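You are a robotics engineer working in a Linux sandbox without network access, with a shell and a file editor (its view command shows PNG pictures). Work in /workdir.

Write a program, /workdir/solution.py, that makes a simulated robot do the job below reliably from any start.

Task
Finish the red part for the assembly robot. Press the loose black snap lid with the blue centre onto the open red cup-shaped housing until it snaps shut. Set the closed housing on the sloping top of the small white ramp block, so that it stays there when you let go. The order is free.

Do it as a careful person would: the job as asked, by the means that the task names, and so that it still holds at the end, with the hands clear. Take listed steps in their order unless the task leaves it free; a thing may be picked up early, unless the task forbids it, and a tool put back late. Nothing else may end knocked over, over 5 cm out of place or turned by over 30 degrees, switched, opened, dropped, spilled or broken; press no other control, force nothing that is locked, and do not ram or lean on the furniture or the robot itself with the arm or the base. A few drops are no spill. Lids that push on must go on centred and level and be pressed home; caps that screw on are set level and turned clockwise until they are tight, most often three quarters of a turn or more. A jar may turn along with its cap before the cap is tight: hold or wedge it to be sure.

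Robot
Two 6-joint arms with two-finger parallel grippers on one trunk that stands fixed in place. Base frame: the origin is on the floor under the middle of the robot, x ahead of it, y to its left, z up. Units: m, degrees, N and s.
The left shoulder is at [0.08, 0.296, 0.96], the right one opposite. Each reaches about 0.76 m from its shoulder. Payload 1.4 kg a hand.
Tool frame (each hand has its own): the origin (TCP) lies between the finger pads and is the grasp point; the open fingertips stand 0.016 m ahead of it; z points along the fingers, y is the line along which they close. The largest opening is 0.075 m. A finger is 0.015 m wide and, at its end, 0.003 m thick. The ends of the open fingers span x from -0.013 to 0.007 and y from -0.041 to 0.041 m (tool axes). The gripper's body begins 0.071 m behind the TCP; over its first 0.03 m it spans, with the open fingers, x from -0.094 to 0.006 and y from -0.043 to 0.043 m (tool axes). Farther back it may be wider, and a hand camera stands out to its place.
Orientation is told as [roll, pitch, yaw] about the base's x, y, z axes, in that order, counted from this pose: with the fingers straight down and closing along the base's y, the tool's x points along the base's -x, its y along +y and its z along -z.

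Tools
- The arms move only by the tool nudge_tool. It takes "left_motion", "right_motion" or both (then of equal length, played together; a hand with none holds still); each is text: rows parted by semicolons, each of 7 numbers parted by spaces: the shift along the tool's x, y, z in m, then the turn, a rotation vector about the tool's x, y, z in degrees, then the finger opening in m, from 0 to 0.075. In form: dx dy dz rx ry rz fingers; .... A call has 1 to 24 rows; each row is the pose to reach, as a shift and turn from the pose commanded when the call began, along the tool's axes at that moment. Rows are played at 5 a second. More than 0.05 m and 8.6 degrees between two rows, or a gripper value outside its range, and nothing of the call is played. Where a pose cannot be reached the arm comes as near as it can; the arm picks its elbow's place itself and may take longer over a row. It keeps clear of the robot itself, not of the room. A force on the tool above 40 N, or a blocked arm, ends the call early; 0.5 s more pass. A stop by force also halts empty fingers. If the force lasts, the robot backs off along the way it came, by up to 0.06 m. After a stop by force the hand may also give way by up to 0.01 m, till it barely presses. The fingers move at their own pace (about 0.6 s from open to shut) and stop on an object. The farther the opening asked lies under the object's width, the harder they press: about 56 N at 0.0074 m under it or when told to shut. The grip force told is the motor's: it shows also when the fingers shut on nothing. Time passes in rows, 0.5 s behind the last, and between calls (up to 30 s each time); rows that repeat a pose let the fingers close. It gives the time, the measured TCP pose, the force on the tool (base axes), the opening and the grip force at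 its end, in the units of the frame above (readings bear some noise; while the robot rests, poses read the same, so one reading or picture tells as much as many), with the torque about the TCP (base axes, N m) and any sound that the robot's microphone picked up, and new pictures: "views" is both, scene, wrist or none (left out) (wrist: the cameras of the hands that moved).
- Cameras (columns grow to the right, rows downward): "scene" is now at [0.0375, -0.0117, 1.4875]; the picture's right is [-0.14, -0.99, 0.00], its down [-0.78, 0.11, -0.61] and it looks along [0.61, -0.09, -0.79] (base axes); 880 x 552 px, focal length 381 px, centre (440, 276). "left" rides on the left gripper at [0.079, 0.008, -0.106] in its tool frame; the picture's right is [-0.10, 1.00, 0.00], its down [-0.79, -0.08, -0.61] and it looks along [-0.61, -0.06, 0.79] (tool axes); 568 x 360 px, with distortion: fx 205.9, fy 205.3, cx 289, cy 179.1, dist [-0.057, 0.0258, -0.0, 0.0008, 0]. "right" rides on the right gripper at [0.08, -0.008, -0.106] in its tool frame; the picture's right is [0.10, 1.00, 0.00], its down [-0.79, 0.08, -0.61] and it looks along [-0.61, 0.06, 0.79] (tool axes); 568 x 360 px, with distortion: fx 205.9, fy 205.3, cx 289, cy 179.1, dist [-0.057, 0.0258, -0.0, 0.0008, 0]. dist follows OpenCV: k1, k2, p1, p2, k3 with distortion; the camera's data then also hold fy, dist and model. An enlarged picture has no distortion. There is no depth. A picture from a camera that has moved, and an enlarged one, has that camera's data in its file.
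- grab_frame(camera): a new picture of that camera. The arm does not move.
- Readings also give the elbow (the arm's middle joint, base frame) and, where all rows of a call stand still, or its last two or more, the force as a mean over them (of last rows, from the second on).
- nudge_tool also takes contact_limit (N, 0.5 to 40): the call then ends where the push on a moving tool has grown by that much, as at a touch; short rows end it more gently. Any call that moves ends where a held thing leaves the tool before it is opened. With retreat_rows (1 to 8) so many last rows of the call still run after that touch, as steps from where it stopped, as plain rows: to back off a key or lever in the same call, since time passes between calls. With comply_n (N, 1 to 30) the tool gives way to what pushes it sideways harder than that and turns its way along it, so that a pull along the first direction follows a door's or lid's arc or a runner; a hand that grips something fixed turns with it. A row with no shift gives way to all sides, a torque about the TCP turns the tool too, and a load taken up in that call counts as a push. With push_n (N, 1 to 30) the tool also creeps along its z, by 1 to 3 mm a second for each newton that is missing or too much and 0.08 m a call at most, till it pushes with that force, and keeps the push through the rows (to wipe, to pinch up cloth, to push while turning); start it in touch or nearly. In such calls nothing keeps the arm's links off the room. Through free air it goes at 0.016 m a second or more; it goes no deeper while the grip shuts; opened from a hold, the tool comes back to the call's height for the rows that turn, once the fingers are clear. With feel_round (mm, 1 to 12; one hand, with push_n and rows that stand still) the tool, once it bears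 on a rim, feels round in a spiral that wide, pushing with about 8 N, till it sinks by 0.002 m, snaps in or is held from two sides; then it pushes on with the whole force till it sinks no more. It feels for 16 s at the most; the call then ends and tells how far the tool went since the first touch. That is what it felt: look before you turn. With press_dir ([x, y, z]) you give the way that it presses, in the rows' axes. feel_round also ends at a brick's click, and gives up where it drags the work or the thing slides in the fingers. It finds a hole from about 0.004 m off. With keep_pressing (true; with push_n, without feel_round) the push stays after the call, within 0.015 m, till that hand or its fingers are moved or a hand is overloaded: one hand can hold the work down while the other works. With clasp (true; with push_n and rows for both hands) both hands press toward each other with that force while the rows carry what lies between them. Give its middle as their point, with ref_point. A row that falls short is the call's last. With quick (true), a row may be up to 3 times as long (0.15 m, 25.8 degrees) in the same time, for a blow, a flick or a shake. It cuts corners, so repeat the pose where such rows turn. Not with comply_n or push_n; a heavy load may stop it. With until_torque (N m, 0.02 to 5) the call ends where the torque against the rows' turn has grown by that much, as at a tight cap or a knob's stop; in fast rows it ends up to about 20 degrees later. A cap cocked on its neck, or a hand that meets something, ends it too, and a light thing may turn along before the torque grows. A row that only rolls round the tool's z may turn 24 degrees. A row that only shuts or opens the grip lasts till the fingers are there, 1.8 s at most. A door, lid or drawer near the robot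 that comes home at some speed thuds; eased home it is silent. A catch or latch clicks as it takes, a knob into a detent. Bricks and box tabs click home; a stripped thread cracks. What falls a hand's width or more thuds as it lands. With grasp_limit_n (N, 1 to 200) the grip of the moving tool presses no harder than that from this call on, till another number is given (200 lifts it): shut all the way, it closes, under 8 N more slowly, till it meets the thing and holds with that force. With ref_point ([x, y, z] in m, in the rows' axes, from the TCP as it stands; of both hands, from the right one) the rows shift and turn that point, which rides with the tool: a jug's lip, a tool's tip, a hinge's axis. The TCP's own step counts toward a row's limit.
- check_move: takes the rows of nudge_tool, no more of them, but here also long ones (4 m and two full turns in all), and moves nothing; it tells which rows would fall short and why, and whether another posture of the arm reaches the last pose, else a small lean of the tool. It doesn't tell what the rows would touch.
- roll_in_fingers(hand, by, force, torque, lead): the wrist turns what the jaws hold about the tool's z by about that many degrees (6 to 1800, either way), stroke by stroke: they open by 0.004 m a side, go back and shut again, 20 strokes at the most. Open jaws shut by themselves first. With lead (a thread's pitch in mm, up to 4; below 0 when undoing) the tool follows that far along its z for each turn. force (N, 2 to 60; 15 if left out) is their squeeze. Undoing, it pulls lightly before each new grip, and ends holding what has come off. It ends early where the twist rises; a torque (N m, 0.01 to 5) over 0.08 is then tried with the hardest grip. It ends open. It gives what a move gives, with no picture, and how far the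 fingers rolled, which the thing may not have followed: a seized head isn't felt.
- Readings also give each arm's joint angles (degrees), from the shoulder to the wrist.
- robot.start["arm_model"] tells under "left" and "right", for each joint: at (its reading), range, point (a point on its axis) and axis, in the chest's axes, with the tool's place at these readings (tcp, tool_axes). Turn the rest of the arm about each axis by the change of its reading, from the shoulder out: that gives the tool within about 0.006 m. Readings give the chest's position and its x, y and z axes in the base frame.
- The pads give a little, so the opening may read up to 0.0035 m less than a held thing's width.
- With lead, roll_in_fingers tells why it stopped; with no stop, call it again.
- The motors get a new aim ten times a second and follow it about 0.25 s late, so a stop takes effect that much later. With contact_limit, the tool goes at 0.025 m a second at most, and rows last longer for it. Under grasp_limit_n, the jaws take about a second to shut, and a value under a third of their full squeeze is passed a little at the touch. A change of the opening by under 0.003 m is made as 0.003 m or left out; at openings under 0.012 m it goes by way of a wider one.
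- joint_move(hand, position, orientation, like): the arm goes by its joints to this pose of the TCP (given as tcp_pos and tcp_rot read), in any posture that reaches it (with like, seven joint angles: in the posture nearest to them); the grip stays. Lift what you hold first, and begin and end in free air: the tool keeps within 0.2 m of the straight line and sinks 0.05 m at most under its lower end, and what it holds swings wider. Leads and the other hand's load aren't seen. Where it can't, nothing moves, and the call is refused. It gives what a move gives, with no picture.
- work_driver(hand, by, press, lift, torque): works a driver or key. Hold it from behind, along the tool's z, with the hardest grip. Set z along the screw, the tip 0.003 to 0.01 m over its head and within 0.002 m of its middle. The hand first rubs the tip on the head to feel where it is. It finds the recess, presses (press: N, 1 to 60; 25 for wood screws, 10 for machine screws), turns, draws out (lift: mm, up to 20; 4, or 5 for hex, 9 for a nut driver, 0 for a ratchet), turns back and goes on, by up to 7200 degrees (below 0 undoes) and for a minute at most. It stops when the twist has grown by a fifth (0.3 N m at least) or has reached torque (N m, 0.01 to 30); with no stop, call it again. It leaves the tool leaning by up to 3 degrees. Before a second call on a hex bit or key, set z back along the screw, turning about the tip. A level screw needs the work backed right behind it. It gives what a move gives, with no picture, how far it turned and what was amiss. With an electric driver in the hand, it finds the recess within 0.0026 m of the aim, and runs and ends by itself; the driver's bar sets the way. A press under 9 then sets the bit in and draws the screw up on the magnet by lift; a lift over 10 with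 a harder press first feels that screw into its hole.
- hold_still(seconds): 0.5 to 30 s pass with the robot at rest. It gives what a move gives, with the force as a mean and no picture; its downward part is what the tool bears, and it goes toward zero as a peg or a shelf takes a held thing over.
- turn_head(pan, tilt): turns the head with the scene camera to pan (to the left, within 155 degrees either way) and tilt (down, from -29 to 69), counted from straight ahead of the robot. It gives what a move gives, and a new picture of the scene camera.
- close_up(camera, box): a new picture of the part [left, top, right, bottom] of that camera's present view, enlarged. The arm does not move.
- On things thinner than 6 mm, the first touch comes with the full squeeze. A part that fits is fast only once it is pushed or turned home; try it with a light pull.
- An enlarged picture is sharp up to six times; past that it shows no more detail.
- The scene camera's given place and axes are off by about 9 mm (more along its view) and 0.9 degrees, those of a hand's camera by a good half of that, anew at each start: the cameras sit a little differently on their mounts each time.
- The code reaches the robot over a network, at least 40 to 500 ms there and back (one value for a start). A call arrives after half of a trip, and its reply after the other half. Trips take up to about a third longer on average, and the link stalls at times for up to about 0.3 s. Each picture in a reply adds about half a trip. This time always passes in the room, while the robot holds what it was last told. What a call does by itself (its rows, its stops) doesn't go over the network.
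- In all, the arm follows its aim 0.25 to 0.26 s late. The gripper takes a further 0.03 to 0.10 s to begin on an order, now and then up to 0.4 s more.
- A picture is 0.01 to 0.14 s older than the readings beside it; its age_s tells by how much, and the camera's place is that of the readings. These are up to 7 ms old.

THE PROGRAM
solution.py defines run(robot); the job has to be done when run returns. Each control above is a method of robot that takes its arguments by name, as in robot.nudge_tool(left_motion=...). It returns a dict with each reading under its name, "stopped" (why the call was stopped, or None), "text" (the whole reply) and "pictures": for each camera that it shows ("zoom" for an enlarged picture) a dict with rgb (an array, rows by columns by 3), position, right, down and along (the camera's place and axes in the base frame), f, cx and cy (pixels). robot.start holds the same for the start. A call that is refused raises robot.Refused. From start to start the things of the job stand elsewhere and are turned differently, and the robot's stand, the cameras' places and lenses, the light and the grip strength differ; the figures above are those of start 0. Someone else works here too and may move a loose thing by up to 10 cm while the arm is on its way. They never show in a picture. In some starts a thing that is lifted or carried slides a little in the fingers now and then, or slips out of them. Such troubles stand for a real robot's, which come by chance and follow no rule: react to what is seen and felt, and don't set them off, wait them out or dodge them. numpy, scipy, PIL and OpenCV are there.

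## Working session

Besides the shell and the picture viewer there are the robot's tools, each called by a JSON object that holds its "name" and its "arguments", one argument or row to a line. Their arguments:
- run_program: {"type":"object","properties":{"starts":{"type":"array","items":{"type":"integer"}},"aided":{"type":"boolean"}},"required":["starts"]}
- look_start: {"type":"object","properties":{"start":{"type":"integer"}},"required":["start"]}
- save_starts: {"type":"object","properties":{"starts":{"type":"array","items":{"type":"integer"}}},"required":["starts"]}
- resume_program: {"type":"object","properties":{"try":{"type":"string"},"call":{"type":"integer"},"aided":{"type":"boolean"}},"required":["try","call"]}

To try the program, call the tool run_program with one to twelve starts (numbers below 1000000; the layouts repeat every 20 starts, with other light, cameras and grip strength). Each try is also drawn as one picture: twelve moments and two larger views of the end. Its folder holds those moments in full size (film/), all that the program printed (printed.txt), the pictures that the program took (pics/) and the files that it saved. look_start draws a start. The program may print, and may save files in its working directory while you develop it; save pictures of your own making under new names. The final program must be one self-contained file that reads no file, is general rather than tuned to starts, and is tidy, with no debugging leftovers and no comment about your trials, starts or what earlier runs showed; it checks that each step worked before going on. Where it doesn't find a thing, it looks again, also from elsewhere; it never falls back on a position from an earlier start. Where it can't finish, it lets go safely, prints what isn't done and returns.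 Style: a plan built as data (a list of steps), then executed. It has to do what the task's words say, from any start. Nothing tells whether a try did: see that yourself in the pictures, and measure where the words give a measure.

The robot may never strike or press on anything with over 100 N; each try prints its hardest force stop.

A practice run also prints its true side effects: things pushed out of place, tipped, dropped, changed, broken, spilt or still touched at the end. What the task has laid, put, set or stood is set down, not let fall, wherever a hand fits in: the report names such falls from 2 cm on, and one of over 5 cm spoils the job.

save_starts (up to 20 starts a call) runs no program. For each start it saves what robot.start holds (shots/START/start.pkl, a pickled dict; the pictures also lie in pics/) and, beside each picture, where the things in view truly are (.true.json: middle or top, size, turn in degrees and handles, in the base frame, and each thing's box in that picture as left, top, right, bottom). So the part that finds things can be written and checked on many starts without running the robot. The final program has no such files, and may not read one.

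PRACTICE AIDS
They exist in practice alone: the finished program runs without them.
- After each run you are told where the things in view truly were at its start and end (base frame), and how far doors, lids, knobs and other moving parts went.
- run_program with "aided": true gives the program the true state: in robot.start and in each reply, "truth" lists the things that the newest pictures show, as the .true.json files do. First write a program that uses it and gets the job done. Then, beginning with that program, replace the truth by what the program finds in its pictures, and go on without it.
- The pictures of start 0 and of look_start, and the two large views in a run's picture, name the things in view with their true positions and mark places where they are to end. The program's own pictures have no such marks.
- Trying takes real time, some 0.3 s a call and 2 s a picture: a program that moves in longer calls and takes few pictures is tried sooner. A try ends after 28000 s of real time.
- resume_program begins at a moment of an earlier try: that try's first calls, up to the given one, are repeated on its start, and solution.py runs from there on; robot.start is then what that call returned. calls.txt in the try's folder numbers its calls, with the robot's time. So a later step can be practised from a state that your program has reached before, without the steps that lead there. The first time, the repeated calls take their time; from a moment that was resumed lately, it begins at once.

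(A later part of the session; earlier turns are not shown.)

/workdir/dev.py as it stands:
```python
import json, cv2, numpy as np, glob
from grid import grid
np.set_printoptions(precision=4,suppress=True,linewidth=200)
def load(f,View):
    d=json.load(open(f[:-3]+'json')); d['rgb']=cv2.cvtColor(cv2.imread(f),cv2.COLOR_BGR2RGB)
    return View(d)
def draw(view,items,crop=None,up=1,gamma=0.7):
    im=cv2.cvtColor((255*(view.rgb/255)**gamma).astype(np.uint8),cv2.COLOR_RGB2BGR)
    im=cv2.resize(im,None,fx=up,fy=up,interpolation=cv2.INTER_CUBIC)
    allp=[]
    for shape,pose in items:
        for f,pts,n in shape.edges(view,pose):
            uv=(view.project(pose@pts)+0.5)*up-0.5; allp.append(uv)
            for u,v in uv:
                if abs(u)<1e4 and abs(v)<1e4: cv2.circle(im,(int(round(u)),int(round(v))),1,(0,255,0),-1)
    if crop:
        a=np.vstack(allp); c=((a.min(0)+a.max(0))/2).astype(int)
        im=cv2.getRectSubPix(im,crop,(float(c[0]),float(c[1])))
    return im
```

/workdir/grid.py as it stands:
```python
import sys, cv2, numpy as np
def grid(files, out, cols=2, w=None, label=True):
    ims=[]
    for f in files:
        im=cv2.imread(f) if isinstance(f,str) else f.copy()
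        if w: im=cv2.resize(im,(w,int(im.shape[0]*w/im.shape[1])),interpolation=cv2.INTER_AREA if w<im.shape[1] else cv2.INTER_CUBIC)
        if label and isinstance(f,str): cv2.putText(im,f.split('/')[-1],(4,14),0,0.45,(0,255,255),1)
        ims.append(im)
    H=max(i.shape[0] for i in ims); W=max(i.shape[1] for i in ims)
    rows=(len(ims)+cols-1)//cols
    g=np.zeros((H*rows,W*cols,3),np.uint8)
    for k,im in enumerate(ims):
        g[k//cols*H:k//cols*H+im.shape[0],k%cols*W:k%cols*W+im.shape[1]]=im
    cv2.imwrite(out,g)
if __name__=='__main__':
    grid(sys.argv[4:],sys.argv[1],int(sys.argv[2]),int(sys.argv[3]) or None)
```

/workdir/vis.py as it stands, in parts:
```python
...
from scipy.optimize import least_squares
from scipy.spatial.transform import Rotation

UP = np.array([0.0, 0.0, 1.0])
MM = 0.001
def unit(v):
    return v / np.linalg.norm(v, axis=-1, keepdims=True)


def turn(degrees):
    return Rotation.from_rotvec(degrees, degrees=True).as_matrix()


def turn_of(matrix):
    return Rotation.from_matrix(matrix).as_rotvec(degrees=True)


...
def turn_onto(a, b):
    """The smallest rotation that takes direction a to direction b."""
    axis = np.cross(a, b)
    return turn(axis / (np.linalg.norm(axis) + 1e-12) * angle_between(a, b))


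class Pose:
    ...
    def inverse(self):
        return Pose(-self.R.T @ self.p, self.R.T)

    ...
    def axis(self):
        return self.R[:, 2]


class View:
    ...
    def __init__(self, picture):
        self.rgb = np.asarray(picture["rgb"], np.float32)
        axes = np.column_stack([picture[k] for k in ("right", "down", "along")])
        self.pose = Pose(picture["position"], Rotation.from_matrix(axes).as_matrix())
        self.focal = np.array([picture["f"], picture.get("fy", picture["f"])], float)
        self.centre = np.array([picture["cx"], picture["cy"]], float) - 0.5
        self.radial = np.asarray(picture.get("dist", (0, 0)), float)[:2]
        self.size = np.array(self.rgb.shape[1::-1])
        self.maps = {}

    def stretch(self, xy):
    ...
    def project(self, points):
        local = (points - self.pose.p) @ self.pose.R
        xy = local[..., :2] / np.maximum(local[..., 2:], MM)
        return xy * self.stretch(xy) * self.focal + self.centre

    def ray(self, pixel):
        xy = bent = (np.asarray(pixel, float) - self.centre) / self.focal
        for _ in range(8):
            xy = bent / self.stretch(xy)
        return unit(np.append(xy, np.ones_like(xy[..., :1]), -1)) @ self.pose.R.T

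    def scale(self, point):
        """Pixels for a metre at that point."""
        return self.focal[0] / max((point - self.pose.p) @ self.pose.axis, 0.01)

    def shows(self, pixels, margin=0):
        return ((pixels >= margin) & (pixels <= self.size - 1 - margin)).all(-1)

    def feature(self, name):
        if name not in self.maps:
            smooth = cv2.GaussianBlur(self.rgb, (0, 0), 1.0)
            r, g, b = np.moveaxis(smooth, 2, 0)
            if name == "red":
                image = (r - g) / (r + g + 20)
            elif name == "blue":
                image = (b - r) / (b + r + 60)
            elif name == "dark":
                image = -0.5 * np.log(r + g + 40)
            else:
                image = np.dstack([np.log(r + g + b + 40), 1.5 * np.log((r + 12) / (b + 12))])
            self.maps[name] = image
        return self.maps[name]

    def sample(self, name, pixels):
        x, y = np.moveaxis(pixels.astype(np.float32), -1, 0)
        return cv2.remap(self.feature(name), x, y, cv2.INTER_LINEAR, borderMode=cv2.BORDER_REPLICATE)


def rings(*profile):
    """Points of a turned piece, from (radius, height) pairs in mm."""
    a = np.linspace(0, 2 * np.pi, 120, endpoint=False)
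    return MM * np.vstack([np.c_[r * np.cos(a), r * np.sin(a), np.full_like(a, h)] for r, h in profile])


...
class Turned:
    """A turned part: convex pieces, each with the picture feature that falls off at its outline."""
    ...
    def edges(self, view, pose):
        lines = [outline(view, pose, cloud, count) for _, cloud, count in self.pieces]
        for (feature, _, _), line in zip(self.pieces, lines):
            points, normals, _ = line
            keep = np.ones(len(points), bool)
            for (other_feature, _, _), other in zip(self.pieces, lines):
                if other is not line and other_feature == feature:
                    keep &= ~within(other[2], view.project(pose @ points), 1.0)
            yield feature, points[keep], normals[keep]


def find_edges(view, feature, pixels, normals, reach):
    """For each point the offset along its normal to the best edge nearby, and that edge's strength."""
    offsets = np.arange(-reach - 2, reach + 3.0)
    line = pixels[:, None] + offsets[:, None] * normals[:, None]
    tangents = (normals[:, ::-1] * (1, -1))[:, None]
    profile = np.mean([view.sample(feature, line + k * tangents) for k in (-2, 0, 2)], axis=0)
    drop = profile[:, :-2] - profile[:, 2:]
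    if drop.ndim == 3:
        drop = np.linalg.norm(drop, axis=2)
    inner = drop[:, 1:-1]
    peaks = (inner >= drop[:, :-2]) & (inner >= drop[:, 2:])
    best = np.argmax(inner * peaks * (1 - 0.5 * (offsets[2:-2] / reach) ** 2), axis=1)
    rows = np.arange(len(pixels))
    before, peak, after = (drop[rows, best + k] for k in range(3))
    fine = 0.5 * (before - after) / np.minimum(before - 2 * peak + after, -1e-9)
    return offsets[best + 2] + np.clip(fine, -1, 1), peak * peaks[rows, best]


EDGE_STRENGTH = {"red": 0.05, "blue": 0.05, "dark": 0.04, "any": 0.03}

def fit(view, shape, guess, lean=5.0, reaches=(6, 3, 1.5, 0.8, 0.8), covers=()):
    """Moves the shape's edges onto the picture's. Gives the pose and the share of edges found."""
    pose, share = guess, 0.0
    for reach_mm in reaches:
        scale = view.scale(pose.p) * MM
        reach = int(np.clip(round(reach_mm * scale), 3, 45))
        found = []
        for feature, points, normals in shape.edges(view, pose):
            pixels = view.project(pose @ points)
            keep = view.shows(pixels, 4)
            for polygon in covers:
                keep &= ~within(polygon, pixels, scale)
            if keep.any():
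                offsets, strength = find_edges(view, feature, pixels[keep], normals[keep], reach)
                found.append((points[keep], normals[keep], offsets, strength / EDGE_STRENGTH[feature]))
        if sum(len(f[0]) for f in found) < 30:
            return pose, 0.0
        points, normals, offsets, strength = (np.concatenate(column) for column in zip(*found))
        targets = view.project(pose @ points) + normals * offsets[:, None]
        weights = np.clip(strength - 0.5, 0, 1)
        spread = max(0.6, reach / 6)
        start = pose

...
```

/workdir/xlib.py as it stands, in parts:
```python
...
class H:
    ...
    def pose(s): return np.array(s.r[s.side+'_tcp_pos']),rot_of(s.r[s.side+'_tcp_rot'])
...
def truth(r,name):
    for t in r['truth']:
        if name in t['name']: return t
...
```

View /workdir/view/a.png

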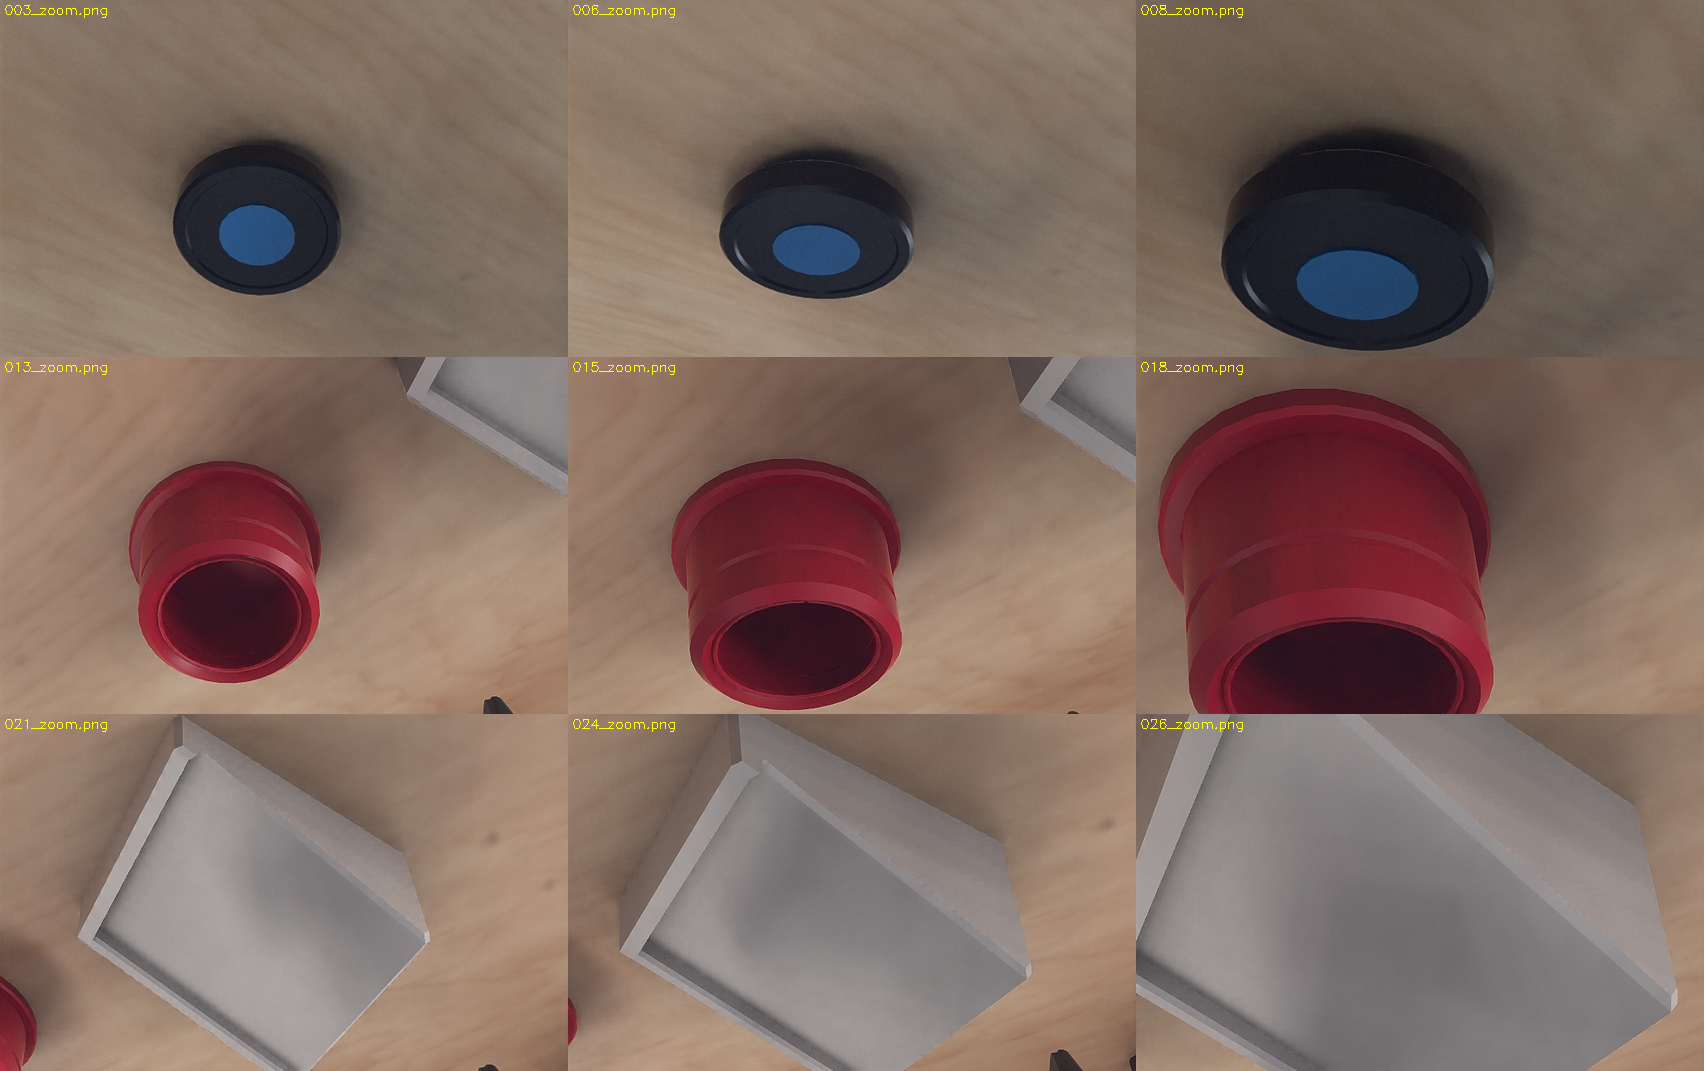

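```bash
cd /workdir; cat > geo1.py <<'EOF'
from vis import *
from dev import *
def blobc(v,name,th):
    m=(v.feature(name)>th).astype(np.uint8)
    n,l,st,c=cv2.connectedComponentsWithStats(m)
    k=1+np.argmax(st[1:,4]); return c[k]
def hous(p): return Turned(('red',rings((p[0]-p[4],0),(p[0],p[4]),(p[0],p[1]-.5),(p[0]-.5,p[1])),140),('red',rings((20,3),(20,25-p[2]),(20-p[3],25)),140))
def lid(p): return Turned(('dark',rings((20,p[0]),(20,10-p[1]),(20-p[2],10)),140),('blue',rings((p[3],10+p[4])),100))
def guess(v,name,th,h,z):
    r=v.ray(blobc(v,name,th)); P=v.pose.p+r*(z+h-v.pose.p[2])/r[2]; return Pose(P-[0,0,h])
def calib(files,mk,p0,name,th,h,freeze=()):
    vs=[load(f,View) for f in files]; p=np.array(p0,float)
    poses=[guess(v,name,th,h,0.92) for v in vs]
    for it in range(4):
        res=[fit(v,mk(p),g,lean=20) for v,g in zip(vs,poses)]; poses=[r[0] for r in res]
        data=[]
        for v,ps in zip(vs,poses):
            for f,pts,n in mk(p).edges(v,ps):
                uv=v.project(ps@pts); k=v.shows(uv,4); o,s=find_edges(v,f,uv[k],n[k],4)
                g=s>EDGE_STRENGTH[f]*1.5
                data.append((vs.index(v),f,(uv[k]+n[k]*o[:,None])[g]))
        def resid(x):
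            sh=mk(x[:len(p)]); out=[(x[:len(p)]-p0)*[30 if i in freeze else .3 for i in range(len(p))]]
            for i,f,t in data:
                d=x[len(p)+6*i:][:6]; ps=Pose(poses[i].p+d[:3]*MM,turn(d[3:])@poses[i].R)
                ds=[]
                for ff,cl,c in sh.pieces:
                    if ff==f:
                        uv=vs[i].project(ps@cl); hl=uv[cv2.convexHull(uv.astype(np.float32),returnPoints=False).ravel()]
                        e=np.roll(hl,-1,0)-hl; nn=unit(e[:,::-1]*(1,-1))
                        ds.append(((t[:,None]-hl)*nn).sum(2).max(1))
                out.append(np.min(ds,0)); out.append(d[5:]*10)
            return np.concatenate(out)
        r=least_squares(resid,np.r_[p,np.zeros(6*len(vs))],loss='soft_l1',f_scale=.5,max_nfev=15,diff_step=None); p=r.x[:len(p)]
    print(p.round(2),np.median(abs(r.fun)))
    for v,(ps,s) in zip(vs,res): print(ps.p,turn_of(turn_onto(UP,ps.axis)).round(1),round(s,2))
    return [draw(v,[(mk(p),ps)],crop=(400,340)) for v,ps in zip(vs,poses)]
d='runs/006_start1/pics/'
a=calib([d+f'{k}_zoom.png' for k in ('013','015','018')]+['runs/002_start3/pics/002_zoom.png'],hous,[23,3,2,2,0.3],'red',.4,.012)
b=calib([d+f'{k}_zoom.png' for k in ('003','006','008')]+['runs/002_start3/pics/004_zoom.png'],lid,[3,1,1,9,0.1],'blue',.2,.010)
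grid(a+b,'view/a.png',4)
EOF
time python3 geo1.py
```

```text
[21.97  2.66  3.    2.3   0.  ] 0.23439365788693767
[0.4754 0.0628 0.9292] [-6.5 -2.5  0. ] 0.88
[0.4731 0.0653 0.9314] [-6.  -1.8  0. ] 0.83
[0.4735 0.0652 0.9293] [-5.4 -1.1  0. ] 0.79
[ 0.4767 -0.0778  0.9189] [ 0.4 -1.3  0. ] 0.88
[4.32 0.73 0.58 9.3  0.33] 0.15427771289757397
[ 0.5122 -0.087   0.9192] [ 0.4 -0.8  0. ] 0.97
[ 0.5137 -0.0873  0.922 ] [ 0.3 -1.3  0. ] 0.95
[ 0.5134 -0.0884  0.923 ] [ 0.1 -1.4  0. ] 0.95
[ 0.532  -0.1553  0.8953] [ 0.1 -1.4  0. ] 0.95
real	0m10.947s
user	0m15.458s
sys	0m0.123s
```

View /workdir/view/a.png

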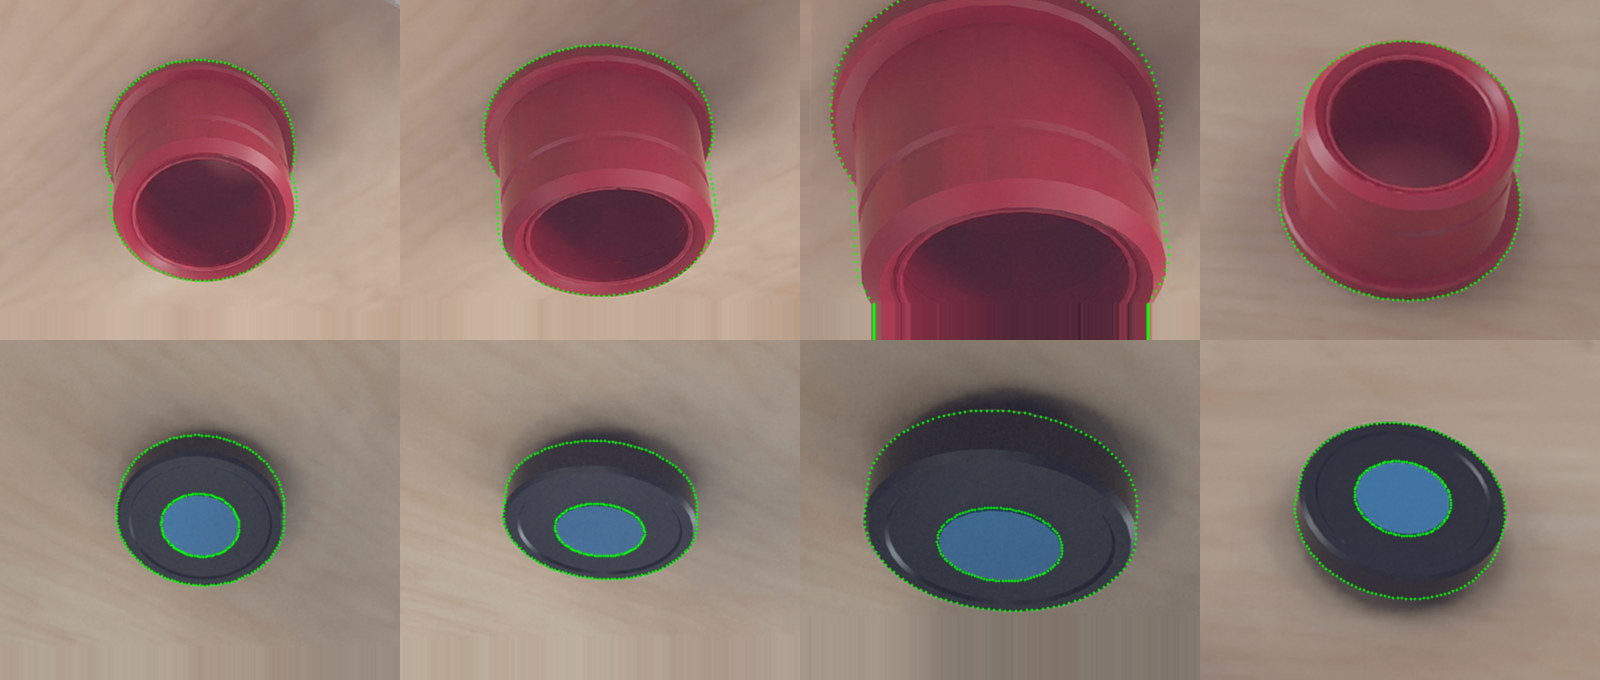

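```bash
cd /workdir; python3 - <<'EOF'
s=open('vis.py').read()
a=s.index('    def feature(self, name):'); b=s.index('def rings(')
s=s[:a]+'''    def sample(self, pixels):
        x, y = np.moveaxis(pixels.astype(np.float32), -1, 0)
        return cv2.remap(self.rgb, x, y, cv2.INTER_LINEAR, borderMode=cv2.BORDER_REPLICATE)


def feature(name, rgb):
    """How red, blue, dark or pale (less like wood) a colour is, whatever the light's strength."""
    r, g, b = np.moveaxis(rgb, -1, 0)
    if name == "red":
        return (r - g) / (r + g + 20)
    if name == "blue":
        return (b - r) / (b + r + 60)
    if name == "dark":
        return -0.5 * np.log(r + g + 40)
    return np.log((b + 12) / (r + 12))


'''+s[b:]
s=s.replace('self.rgb = np.asarray(picture["rgb"], np.float32)','self.rgb = cv2.GaussianBlur(np.asarray(picture["rgb"], np.float32), (0, 0), 0.8)').replace('        self.maps = {}\n','')
a=s.index('def find_edges('); b=s.index('EDGE_STRENGTH =')
s=s[:a]+'''def find_edges(view, kind, pixels, normals, reach):
    """For each point the offset along its normal to the best edge nearby, and that edge's strength."""
    offsets = np.arange(-reach - 4, reach + 5.0)
    line = pixels[:, None] + offsets[:, None] * normals[:, None]
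    tangents = (normals[:, ::-1] * (1, -1))[:, None]
    colours = np.mean([view.sample(line + k * tangents) for k in (-2, 0, 2)], axis=0)
    change = np.linalg.norm(colours[:, :-2] - colours[:, 2:], axis=2)
    if kind == "any":
        level = np.dstack([feature("dark", colours) * 2, feature("pale", colours) * 1.5])
        drop = np.linalg.norm(level[:, :-2] - level[:, 2:], axis=2)
    else:
        level = feature(kind, colours)
        drop = level[:, :-2] - level[:, 2:]
    offsets, rows = offsets[1:-1], np.arange(len(pixels))
    nearness = (1 - 0.5 * (offsets / reach) ** 2) * (np.abs(offsets) <= reach)
    rough = np.clip(np.argmax(drop * nearness, axis=1), 3, len(offsets) - 4)
    best = rough + np.argmax([change[rows, rough + k] for k in range(-2, 3)], axis=0) - 2
    before, peak, after = (change[rows, best + k] for k in (-1, 0, 1))
    fine = 0.5 * (before - after) / np.minimum(before - 2 * peak + after, -1e-9)
    return offsets[best] + np.clip(fine, -1, 1), drop[rows, rough] * (peak >= np.maximum(before, after))


'''+s[b:]
s=s.replace('for feature, points, normals in shape.edges','for kind, points, normals in shape.edges').replace('find_edges(view, feature, pixels[keep]','find_edges(view, kind, pixels[keep]').replace('EDGE_STRENGTH[feature]','EDGE_STRENGTH[kind]')
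s=s.replace('for (feature, _, _), line in','for (kind, _, _), line in').replace('other_feature == feature','other_kind == kind').replace('(other_feature, _, _)','(other_kind, _, _)').replace('yield feature, points','yield kind, points')
open('vis.py','w').write(s)
s=open('geo1.py').read()
s=s.replace('v.feature(name)','feature(name,v.rgb)')
s=s.replace("rings((p[0]-p[4],0),(p[0],p[4]),(p[0],p[1]-.5),(p[0]-.5,p[1])),140),('red',rings((20,3),(20,25-p[2]),(20-p[3],25))","rings((22.9-p[4],0),(22.9,p[4]),(22.9,p[1]-.5),(22.4,p[1])),140),('red',rings((p[0],3),(p[0],p[5]-p[2]),(p[0]-p[3],p[5]))")
s=s.replace('[23,3,2,2,0.3]','[20,3,2,2,0.3,25]').replace('max_nfev=15','max_nfev=40').replace("o,s=find_edges(v,f,uv[k],n[k],4)","o,s=find_edges(v,f,uv[k],n[k],6)")
s=s.replace("+['runs/002_start3/pics/002_zoom.png']","+['runs/002_start3/pics/002_zoom.png']+[f'runs/003_start{k}/pics/002_zoom.png' for k in (1,5,7,18)]").replace("+['runs/002_start3/pics/004_zoom.png']","+['runs/002_start3/pics/004_zoom.png']+[f'runs/003_start{k}/pics/004_zoom.png' for k in (1,5,7,18)]")
s=s.replace("grid(a+b,","grid(a[:4]+b[:4],")
open('geo1.py','w').write(s)
EOF
export OMP_NUM_THREADS=1; time python3 geo1.py
```

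```text
[19.14  2.02  2.34  2.05  1.52 24.64] 0.658015902583252
[0.4731 0.0639 0.9329] [-8.8 -2.3  0. ] 0.78
[0.4723 0.0651 0.9327] [-9.7 -2.8  0. ] 0.8
[0.4753 0.0636 0.9276] [-7.6 -3.9  0. ] 0.77
[ 0.4734 -0.0782  0.9235] [-2.5 -1.4  0. ] 0.76
[0.4437 0.0711 0.9419] [-1.7 -0.7  0. ] 0.81
[0.407  0.0688 0.9627] [ 2.4 -0.6  0. ] 0.75
[ 0.481  -0.0653  0.9471] [-2.8 -2.6  0. ] 0.78
[0.5427 0.0957 0.9391] [-2.1 -3.   0. ] 0.78
[3.51 0.76 0.65 9.1  0.02] 0.0904116895777588
[ 0.5123 -0.087   0.9194] [0. 0. 0.] 0.98
[ 0.5138 -0.0873  0.9223] [-0.2 -0.4  0. ] 0.97
[ 0.5134 -0.0884  0.9233] [-0.4 -0.5  0. ] 0.88
[ 0.5327 -0.1555  0.8949] [ 0.4 -0.7  0. ] 0.96
[ 0.4851 -0.09    0.9094] [0.8 1.3 0. ] 0.98
[ 0.514  -0.0767  0.9214] [-0.5 -0.8  0. ] 0.99
[ 0.5224 -0.1684  0.9154] [ 0.2 -1.   0. ] 0.98
[ 0.5093 -0.0623  0.9082] [0.5 0.1 0. ] 0.99
real	0m48.440s
user	0m48.060s
sys	0m0.141s
```

```bash
cd /workdir; cat > geo2.py <<'EOF'
from vis import *
from dev import *
d='runs/006_start1/pics/'
files=[d+f'{k}_zoom.png' for k in ('013','015','018')]+['runs/002_start3/pics/002_zoom.png']+[f'runs/003_start{k}/pics/002_zoom.png' for k in (1,5,7,18)]
vs=[load(f,View) for f in files]
T=[];G=[]
for v in vs:
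    m=(feature('red',v.rgb)>.36).astype(np.uint8)
    c=max(cv2.findContours(m,cv2.RETR_EXTERNAL,cv2.CHAIN_APPROX_NONE)[0],key=len)[:,0].astype(float)
    t=np.roll(c,-5,0)-np.roll(c,5,0); n=unit(t[:,::-1]*(-1,1))
    if ((c-c.mean(0))*n).sum()<0: n=-n
    k=v.shows(c,8); c,n=c[k][::5],n[k][::5]
    o,s=find_edges(v,'red',c,n,4); T.append((c+n*o[:,None])[s>.05])
    r=v.ray(c.mean(0)); G.append(v.pose.p+r*(.935-v.pose.p[2])/r[2]-[0,0,.012])
def sh(p): return [rings((22.93-p[0],0),(22.93,p[0]),(22.93,p[1]-.5),(22.4,p[1])),rings((p[2],3),(p[3],p[4]),(p[5],p[6]))]
p0=np.array([.2,3,20,20,23,18,25.])
def resid(x,split=False):
    S=sh(x[:7]); out=[(x[:7]-p0)*.3]
    for i,(v,t) in enumerate(zip(vs,T)):
        d=x[7+5*i:][:5]; ps=Pose(G[i]+d[:3]*MM,turn([d[3],d[4],0])); ds=[]
        for cl in S:
            uv=v.project(ps@cl); hl=uv[cv2.convexHull(uv.astype(np.float32),returnPoints=False).ravel()]
            e=np.roll(hl,-1,0)-hl; nn=unit(e[:,::-1]*(1,-1))
            ds.append((t@nn.T-(hl*nn).sum(1)).max(1))
        out.append(np.min(ds,0))
        if i>2: out.append(d[3:]*2)
    return out if split else np.concatenate(out)
x=np.r_[p0,np.zeros(40)]
def jac(x):
    f=resid(x); return np.array([(resid(x+1e-2*e)-f)/1e-2 for e in np.eye(len(x))]).T
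r=least_squares(resid,x,jac,max_nfev=30); r=least_squares(resid,r.x,jac,loss='soft_l1',f_scale=.3,max_nfev=30)
print(r.x[:7].round(2),np.median(abs(r.fun)))
for i in range(8): d=r.x[7+5*i:][:5]; print(G[i]+d[:3]*MM,d[3:].round(1))
EOF
export OMP_NUM_THREADS=1; time python3 geo2.py
```

```text
[ 2.78  3.24 20.62 19.61 25.46 17.85 21.53] 2.5018535994553304
[0.4774 0.0619 0.9242] [-2.4 -1.7]
[0.4761 0.0631 0.9277] [-7.4 -4.9]
[0.4683 0.0693 0.9193] [18.7 26.5]
[ 0.4742 -0.0769  0.9185] [3.7 3.5]
[0.4557 0.0741 0.923 ] [1.4 0.2]
[0.4327 0.0725 0.9234] [ 1.  -0.4]
[ 0.4983 -0.0677  0.9226] [-0.8  4.8]
[0.5554 0.099  0.9222] [ 0.8 -0.3]/workdir/vis.py:11: RuntimeWarning: invalid value encountered in divide
  return v / np.linalg.norm(v, axis=-1, keepdims=True)

real	0m3.387s
user	0m3.221s
sys	0m0.091s
```

```bash
cd /workdir; cat >> geo2.py <<'EOF'
ims=[]
for i,(v,t) in enumerate(list(zip(vs,T))[:4]):
    d=r.x[7+5*i:][:5]; ps=Pose(G[i]+d[:3]*MM,turn([d[3],d[4],0]))
    im=cv2.cvtColor(v.rgb.astype(np.uint8),cv2.COLOR_RGB2BGR)
    for u,w in t: cv2.circle(im,(int(round(u)),int(round(w))),1,(0,255,0),-1)
    c=t.mean(0); ims.append(cv2.getRectSubPix(im,(400,340),(float(c[0]),float(c[1]))))
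grid(ims,'view/a.png',4)
EOF
python3 geo2.py >/dev/null 2>&1
```

```text
(no output)
```

View /workdir/view/a.png

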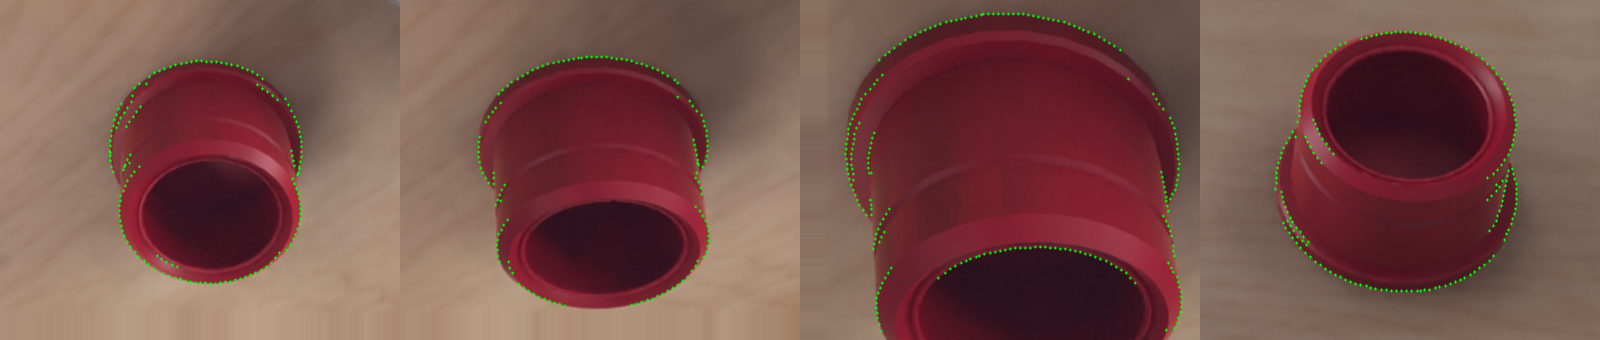

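```bash
cd /workdir; python3 - <<'EOF'
s=open('vis.py').read()
s=s.replace("np.argmax(drop * nearness, axis=1)","np.argmax(np.sqrt(np.maximum(drop, 0) * change) * nearness, axis=1)")
s=s.replace("    return v / np.linalg.norm(v, axis=-1, keepdims=True)","    return v / (np.linalg.norm(v, axis=-1, keepdims=True) + 1e-12)")
open('vis.py','w').write(s)
s=open('geo2.py').read()
s=s.replace(">.36)",">np.median(feature('red',v.rgb)[:,:20])+.11)").replace("(s>.05)","(s>.03)").replace("[s>.05]","[s>.03]")
s=s.replace("hl=uv[cv2.convexHull(uv.astype(np.float32),returnPoints=False).ravel()]","hl=uv[ConvexHull(uv).vertices]").replace("from dev import *","from dev import *\nfrom scipy.spatial import ConvexHull")
s=s.replace("c=max(cv2.findContours(m,cv2.RETR_EXTERNAL,cv2.CHAIN_APPROX_NONE)[0],key=len)","m=cv2.morphologyEx(m,cv2.MORPH_OPEN,np.ones((5,5)));c=max(cv2.findContours(m,cv2.RETR_EXTERNAL,cv2.CHAIN_APPROX_NONE)[0],key=cv2.contourArea)")
open('geo2.py','w').write(s)
EOF
export OMP_NUM_THREADS=1; python3 geo2.py
```

```text
[ 1.27 -1.08 19.99 20.2  23.08 18.04 25.39] 0.15239487297332932
[0.4787 0.0602 0.9247] [-5.  -0.9]
[0.4772 0.0622 0.9285] [-5.2 -0.8]
[0.4763 0.0629 0.9277] [-5.1 -0.8]
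[ 0.4975 -0.0816  0.8927] [ 0.6 -0. ]
[0.4679 0.0758 0.9094] [0.8 1.3]
[0.4393 0.0732 0.9174] [-0.7 -0.6]
[ 0.5083 -0.0688  0.9139] [ 0.5 -0.1]
[0.572  0.1018 0.9072] [0.4 0.1]
```

View /workdir/view/a.png

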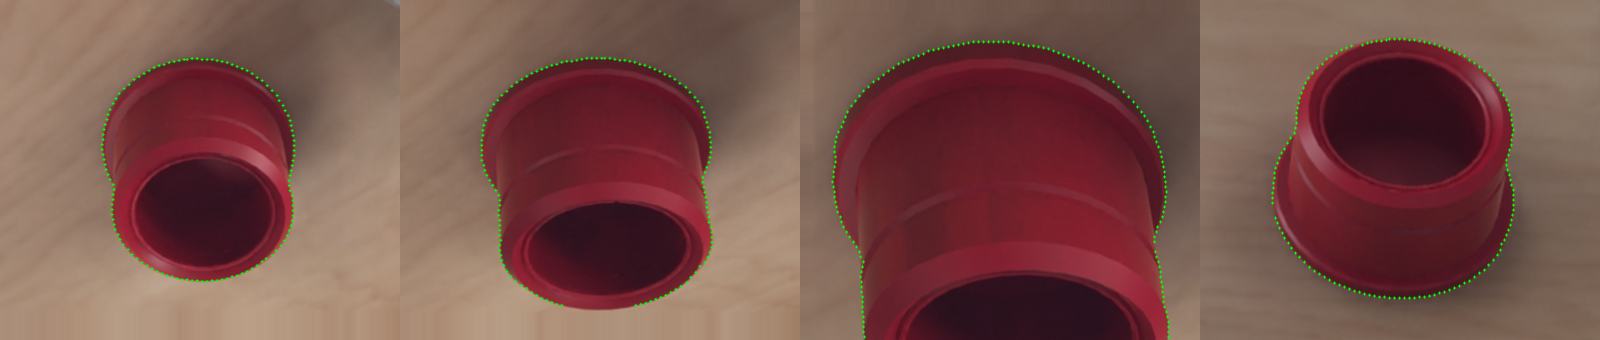

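```bash
cd /workdir
cat >> vis.py <<'EOF'


class Block:
    """A flat-sided part made of convex pieces; all its edges that the camera can see are used."""

    def __init__(self, *clouds):
        self.cloud = np.vstack(clouds)
        self.faces, points, tangents = [], [], []
        for cloud in clouds:
            hull = ConvexHull(cloud)
            self.faces.append(np.unique(hull.equations.round(6), axis=0))
            for i, neighbours in enumerate(hull.neighbors):
                for k, j in enumerate(neighbours):
                    a, b = cloud[np.delete(hull.simplices[i], k)]
                    if j > i and hull.equations[i, :3] @ hull.equations[j, :3] < 0.99:
                        count = int(np.linalg.norm(b - a) / (2.5 * MM))
                        points += [a + (b - a) * (n + 0.5) / count for n in range(count)]
                        tangents += [unit(b - a)] * count
        self.points, self.tangents = np.array(points), np.array(tangents)

    def edges(self, view, pose):
        toward = unit(pose.inverse() @ view.pose.p - self.points)
        seen = np.ones(len(self.points), bool)
        for faces in self.faces:
            depth = -(self.points @ faces[:, :3].T + faces[:, 3]) - 0.05 * MM
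            rate = toward @ faces[:, :3].T
            reached = depth / np.where(rate == 0, 1e-9, rate)
            enters = np.where(rate < 0, reached, 0).max(1).clip(0)
            leaves = np.where(rate >= 0, reached, np.inf).min(1)
            seen &= enters >= leaves
        points = self.points[seen]
        steps = view.project(pose @ (points + self.tangents[seen] * MM)) - view.project(pose @ points)
        yield "any", points, unit(steps[:, ::-1] * (1, -1))
EOF
sed -i 's/^from scipy.spatial.transform import Rotation/from scipy.spatial import ConvexHull\nfrom scipy.spatial.transform import Rotation/' vis.py
cat > geo3.py <<'EOF'
from vis import *
from dev import *
def ramp(p):
    L,W,hi,lo,lt,lh,rt,rh=p
    top=lambda x: hi+(lo-hi)*(x+L)/(2*L)
    box=lambda xs,ys,f: MM*np.array([(x,y,z) for x in xs for y in ys for z in (0,f(x))])
    return Block(box((-L,L),(-W,W),top),box((L-lt,L),(-W,W),lambda x:lh),box((-L+1,L),(W-rt,W),lambda x:top(x)+rh))
p=[31,26,33,10,3,14,2,3]
S=ramp(p)
data=[]
for s in [0,1,2,4,5,7,10,11,13,18]:
    v=load(f'runs/003_start{s}/pics/003_zoom.png',View)
    t=[t for t in json.load(open(f'runs/003_start{s}/truth.json')) if 'ramp' in t['name']][0]
    data.append((v,t['yaw']))
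for k in ('021','024'): data.append((load(f'runs/006_start1/pics/{k}_zoom.png',View),-149))
out=[]
for v,yaw in data:
    f=feature('pale',cv2.GaussianBlur(v.rgb,(0,0),3)); m=(f>np.median(f[-20:])+.15).astype(np.uint8)
    n,l,st,c=cv2.connectedComponentsWithStats(m); k=1+np.argmax(st[1:,4]-100*np.linalg.norm(c[1:]-v.size/2,axis=1)); r=v.ray(c[k])
    g=Pose(v.pose.p+r*(.938-v.pose.p[2])/r[2]-[0,0,.018],turn([0,0,yaw]))
    ps,sh=fit(v,S,g,lean=2 if v.size[0]>600 else 8,reaches=(8,6,4,3,1.5,1.5)); print(ps.p,turn_of(ps.R@g.R.T).round(1),round(sh,2)); out.append((v,ps))
import pickle; pickle.dump(out,open('ramp_fits.pkl','wb'))
grid([draw(v,[(S,ps)],crop=(500,460),up=2 if v.size[0]>600 else 1.3) for v,ps in [out[i] for i in (0,3,4,7,9,10)]],'view/a.png',3)
EOF
export OMP_NUM_THREADS=1; python3 geo3.py
```

```text
[0.5941 0.0957 0.886 ] [ 1.2 -0.6 -0.1] 0.59
[0.4689 0.1681 0.9092] [ 0.9  0.9 -0.6] 0.7
[0.6315 0.463  0.7452] [ 0.5 -1.2 13. ] 0.16
[0.5154 0.1432 0.8936] [-0.7  1.  -0.4] 0.83
[0.5042 0.0694 0.9186] [ 1.6 -0.2 -0.4] 0.57
[0.5455 0.0824 0.9134] [-2.  -0.4 -2.1] 0.78
[0.4942 0.0859 0.9203] [-1.3 -0.7 -0.3] 0.7
[0.5187 0.1909 0.9137] [-0.1  0.7  1.2] 0.64
[0.5174 0.1895 0.9156] [-0.1 -0.8  0.6] 0.68
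[0.4423 0.1301 0.9058] [-1.3 -0.7  0.5] 0.63
[0.4867 0.1559 0.9188] [ -2.6 -10.2   3.1] 0.5
[0.4848 0.1576 0.923 ] [-1.3 -1.9  2.4] 0.44
```

View /workdir/view/a.png

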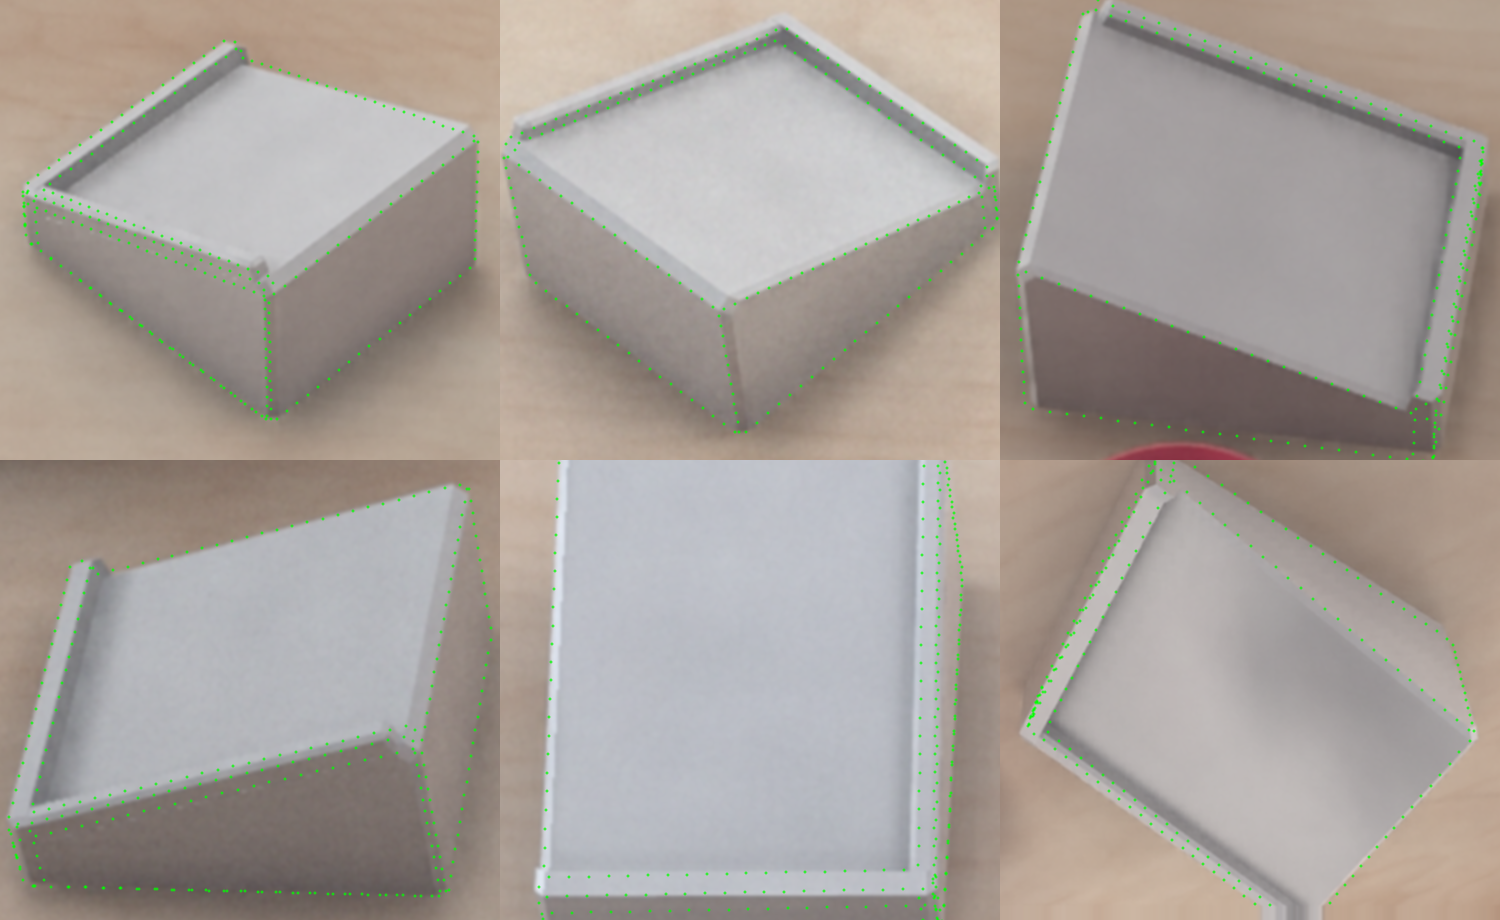

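```bash
cd /workdir; python3 - <<'EOF'
s=open('vis.py').read()
a=s.index('class Block:'); b=s.index('    def edges(self, view, pose):\n        toward')
s=s[:a]+'''class Block:
    """A flat-sided part made of convex pieces, each given by its edges (pairs of corners in mm)."""

    def __init__(self, *pieces):
        pieces = [MM * np.array(piece, float) for piece in pieces]
        self.faces = [ConvexHull(piece.reshape(-1, 3)).equations for piece in pieces]
        self.cloud = np.vstack(pieces).reshape(-1, 3)
        points, tangents = [], []
        for a, b in np.vstack(pieces):
            count = int(np.linalg.norm(b - a) / (2.5 * MM))
            points += [a + (b - a) * (n + 0.5) / count for n in range(count)]
            tangents += [unit(b - a)] * count
        self.points, self.tangents = np.array(points), np.array(tangents)

'''+s[b:]
s=s.replace("- 0.05 * MM","- 0.3 * MM")
open('vis.py','w').write(s)
EOF
cat > geo4.py <<'EOF'
from vis import *
from dev import *
import pickle
names='L W mid slope c hc hz oc oz lipx lipz lipix lipiz footx railz raily railiz footy'.split()
p0=np.array([31,26,22.5,.38,1.2,1.5,1.2,1.2,1.2,31,14.5,28,15.5,27,2.5,23.5,3.2,23.5])
def segs(p):
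    L,W,mid,sl,c,hc,hz,oc,oz,lipx,lipz,lipix,lipiz,footx,railz,raily,railiz,footy=p
    top=lambda x: mid-sl*x
    across=lambda x,z,a=-W+c,b=W-c: [(x,a,z),(x,b,z)]
    along=lambda y,dz,a=-L+2,b=26: [(a,y,top(a)+dz),(b,y,top(b)+dz)]
    body=[across(L,0),across(-L,0),[(-L+c,W,0),(L-c,W,0)],[(-L+c,-W,0),(L-c,-W,0)],
          across(-L,top(-L+hc)-hz),across(-L+hc,top(-L+hc)),along(-W,-oz),along(-W+oc,0),
          across(footx,top(footx),b=footy),along(footy,0)]
    body+=[[(x,y,0),(x,y,top(x)-2)] for x in (-L,L) for y in (-W+c,W-c)]
    body+=[[(x,y,0),(x,y,top(x)-2)] for x in (-L+c,L-c) for y in (-W,W)]
    lip=[across(lipx,lipz),across(lipix,lipiz,b=raily),[(footx,-W+c,9),(footx,-W+c,9.1)],[(footx,W-c,9),(L,W-c,9)],[(L,-W+c,9),(L,-W+c,9.1)]]
    lip[3]=[(footx,W-c,9),(footx,W-c,9.1)]; lip.append([(L,W-c,9),(L,W-c,9.1)])
    rail=[along(W,railz,b=L-2),along(raily,railiz)]+[[(x,y,top(x)-2),(x,y,top(x)-1.9)] for x in (-L+2,L-2) for y in (footy,W)]
    return body,lip,rail
out=pickle.load(open('ramp_fits.pkl','rb')); out=[o for i,o in enumerate(out) if i!=2]
vs=[o[0] for o in out]; poses=[Pose(o[1].p,turn_onto(o[1].axis,UP)@o[1].R) if i<9 else o[1] for i,o in enumerate(out)]
p=p0.copy()
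for it,reach in enumerate((2.5,2,1.5,1.2,1,.8,.8,.8)):
    S=Block(*segs(p)); A=np.vstack([np.array(s) for s in segs(p)])
    cnt=[int(np.linalg.norm(b-a)/2.5) for a,b in A]; sid=np.repeat(np.arange(len(A)),cnt); fr=np.concatenate([(np.arange(c)+.5)/max(c,1) for c in cnt])
    D=[]
    for v,ps in zip(vs,poses):
        _,pts,n=next(S.edges(v,ps)); idx=np.array([np.argmin(np.linalg.norm(S.points-q,axis=1)) for q in pts])
        uv=v.project(ps@pts); k=v.shows(uv,4); o,s=find_edges(v,'any',uv[k],n[k],max(2,int(reach*MM*v.scale(ps.p))))
        g=s>.03; D.append((idx[k][g],(uv[k]+n[k]*o[:,None])[g],n[k][g],np.minimum(s[g]/.1,1)))
    def resid(x):
        A=np.vstack([np.array(s) for s in segs(x[:18])])*MM; P=A[sid,0]*(1-fr[:,None])+A[sid,1]*fr[:,None]
        r=[(x[:18]-p0)*np.r_[100,np.ones(17)]]
        for i,(v,ps,(idx,t,n,w)) in enumerate(zip(vs,poses,D)):
            d=x[18+6*i:][:6]; q=Pose(ps.p+d[:3]*MM,turn(d[3:])@ps.R)
            r.append(w*((v.project(q@P[idx])-t)*n).sum(1))
            if i<9: r.append(q.axis[:2]*57*1.5)
        return np.concatenate(r)
    def jac(x):
        f=resid(x); return np.array([(resid(x+1e-3*e)-f)/1e-3 for e in np.eye(len(x))]).T
    r=least_squares(resid,np.r_[p,np.zeros(6*len(vs))],jac,loss='cauchy',f_scale=.7,max_nfev=15); p=r.x[:18]
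    poses=[Pose(ps.p+r.x[18+6*i:][:3]*MM,turn(r.x[21+6*i:][:3])@ps.R) for i,ps in enumerate(poses)]
print(dict(zip(names,p.round(2).tolist())),np.median(abs(r.fun)),np.degrees(np.arctan(p[3])))
for ps in poses: print(ps.p,turn_of(turn_onto(UP,ps.axis)).round(1))
S=Block(*segs(p))
grid([draw(vs[i],[(S,poses[i])],crop=(500,460),up=2 if i<9 else 1.3) for i in (0,2,3,6,10,9)],'view/a.png',3)
EOF
export OMP_NUM_THREADS=1; time python3 geo4.py
```

```text
{'L': 31.0, 'W': 26.55, 'mid': 21.47, 'slope': 0.4, 'c': 0.01, 'hc': -0.03, 'hz': -0.03, 'oc': -0.0, 'oz': 0.03, 'lipx': 31.76, 'lipz': 14.54, 'lipix': 28.55, 'lipiz': 15.47, 'footx': 28.05, 'railz': 3.28, 'raily': 22.96, 'railiz': 3.58, 'footy': 23.26} 0.17280480867473735 21.66664979691178
[0.5986 0.0962 0.8809] [-0.6  1.9  0. ]
[0.4724 0.1691 0.9041] [0.6 1.3 0. ]
[0.522  0.1456 0.8853] [-0.8  0.8  0. ]
[0.5105 0.0695 0.9124] [ 0.  -1.2  0. ]
[0.5514 0.0837 0.9065] [ 0. -1.  0.]
[0.4985 0.0866 0.9148] [-0.7 -0.6  0. ]
[0.5255 0.193  0.9058] [0.1 0.8 0. ]
[0.5226 0.1916 0.9091] [-0.3 -0.8  0. ]
[0.4455 0.1316 0.9002] [ 0.4 -0.1  0. ]
[0.4846 0.1547 0.9185] [-5.2 -2.5  0. ]
[0.4847 0.1566 0.9231] [-2.4 -1.1  0. ]
real	0m8.527s
user	0m8.014s
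sys	0m0.226s
```

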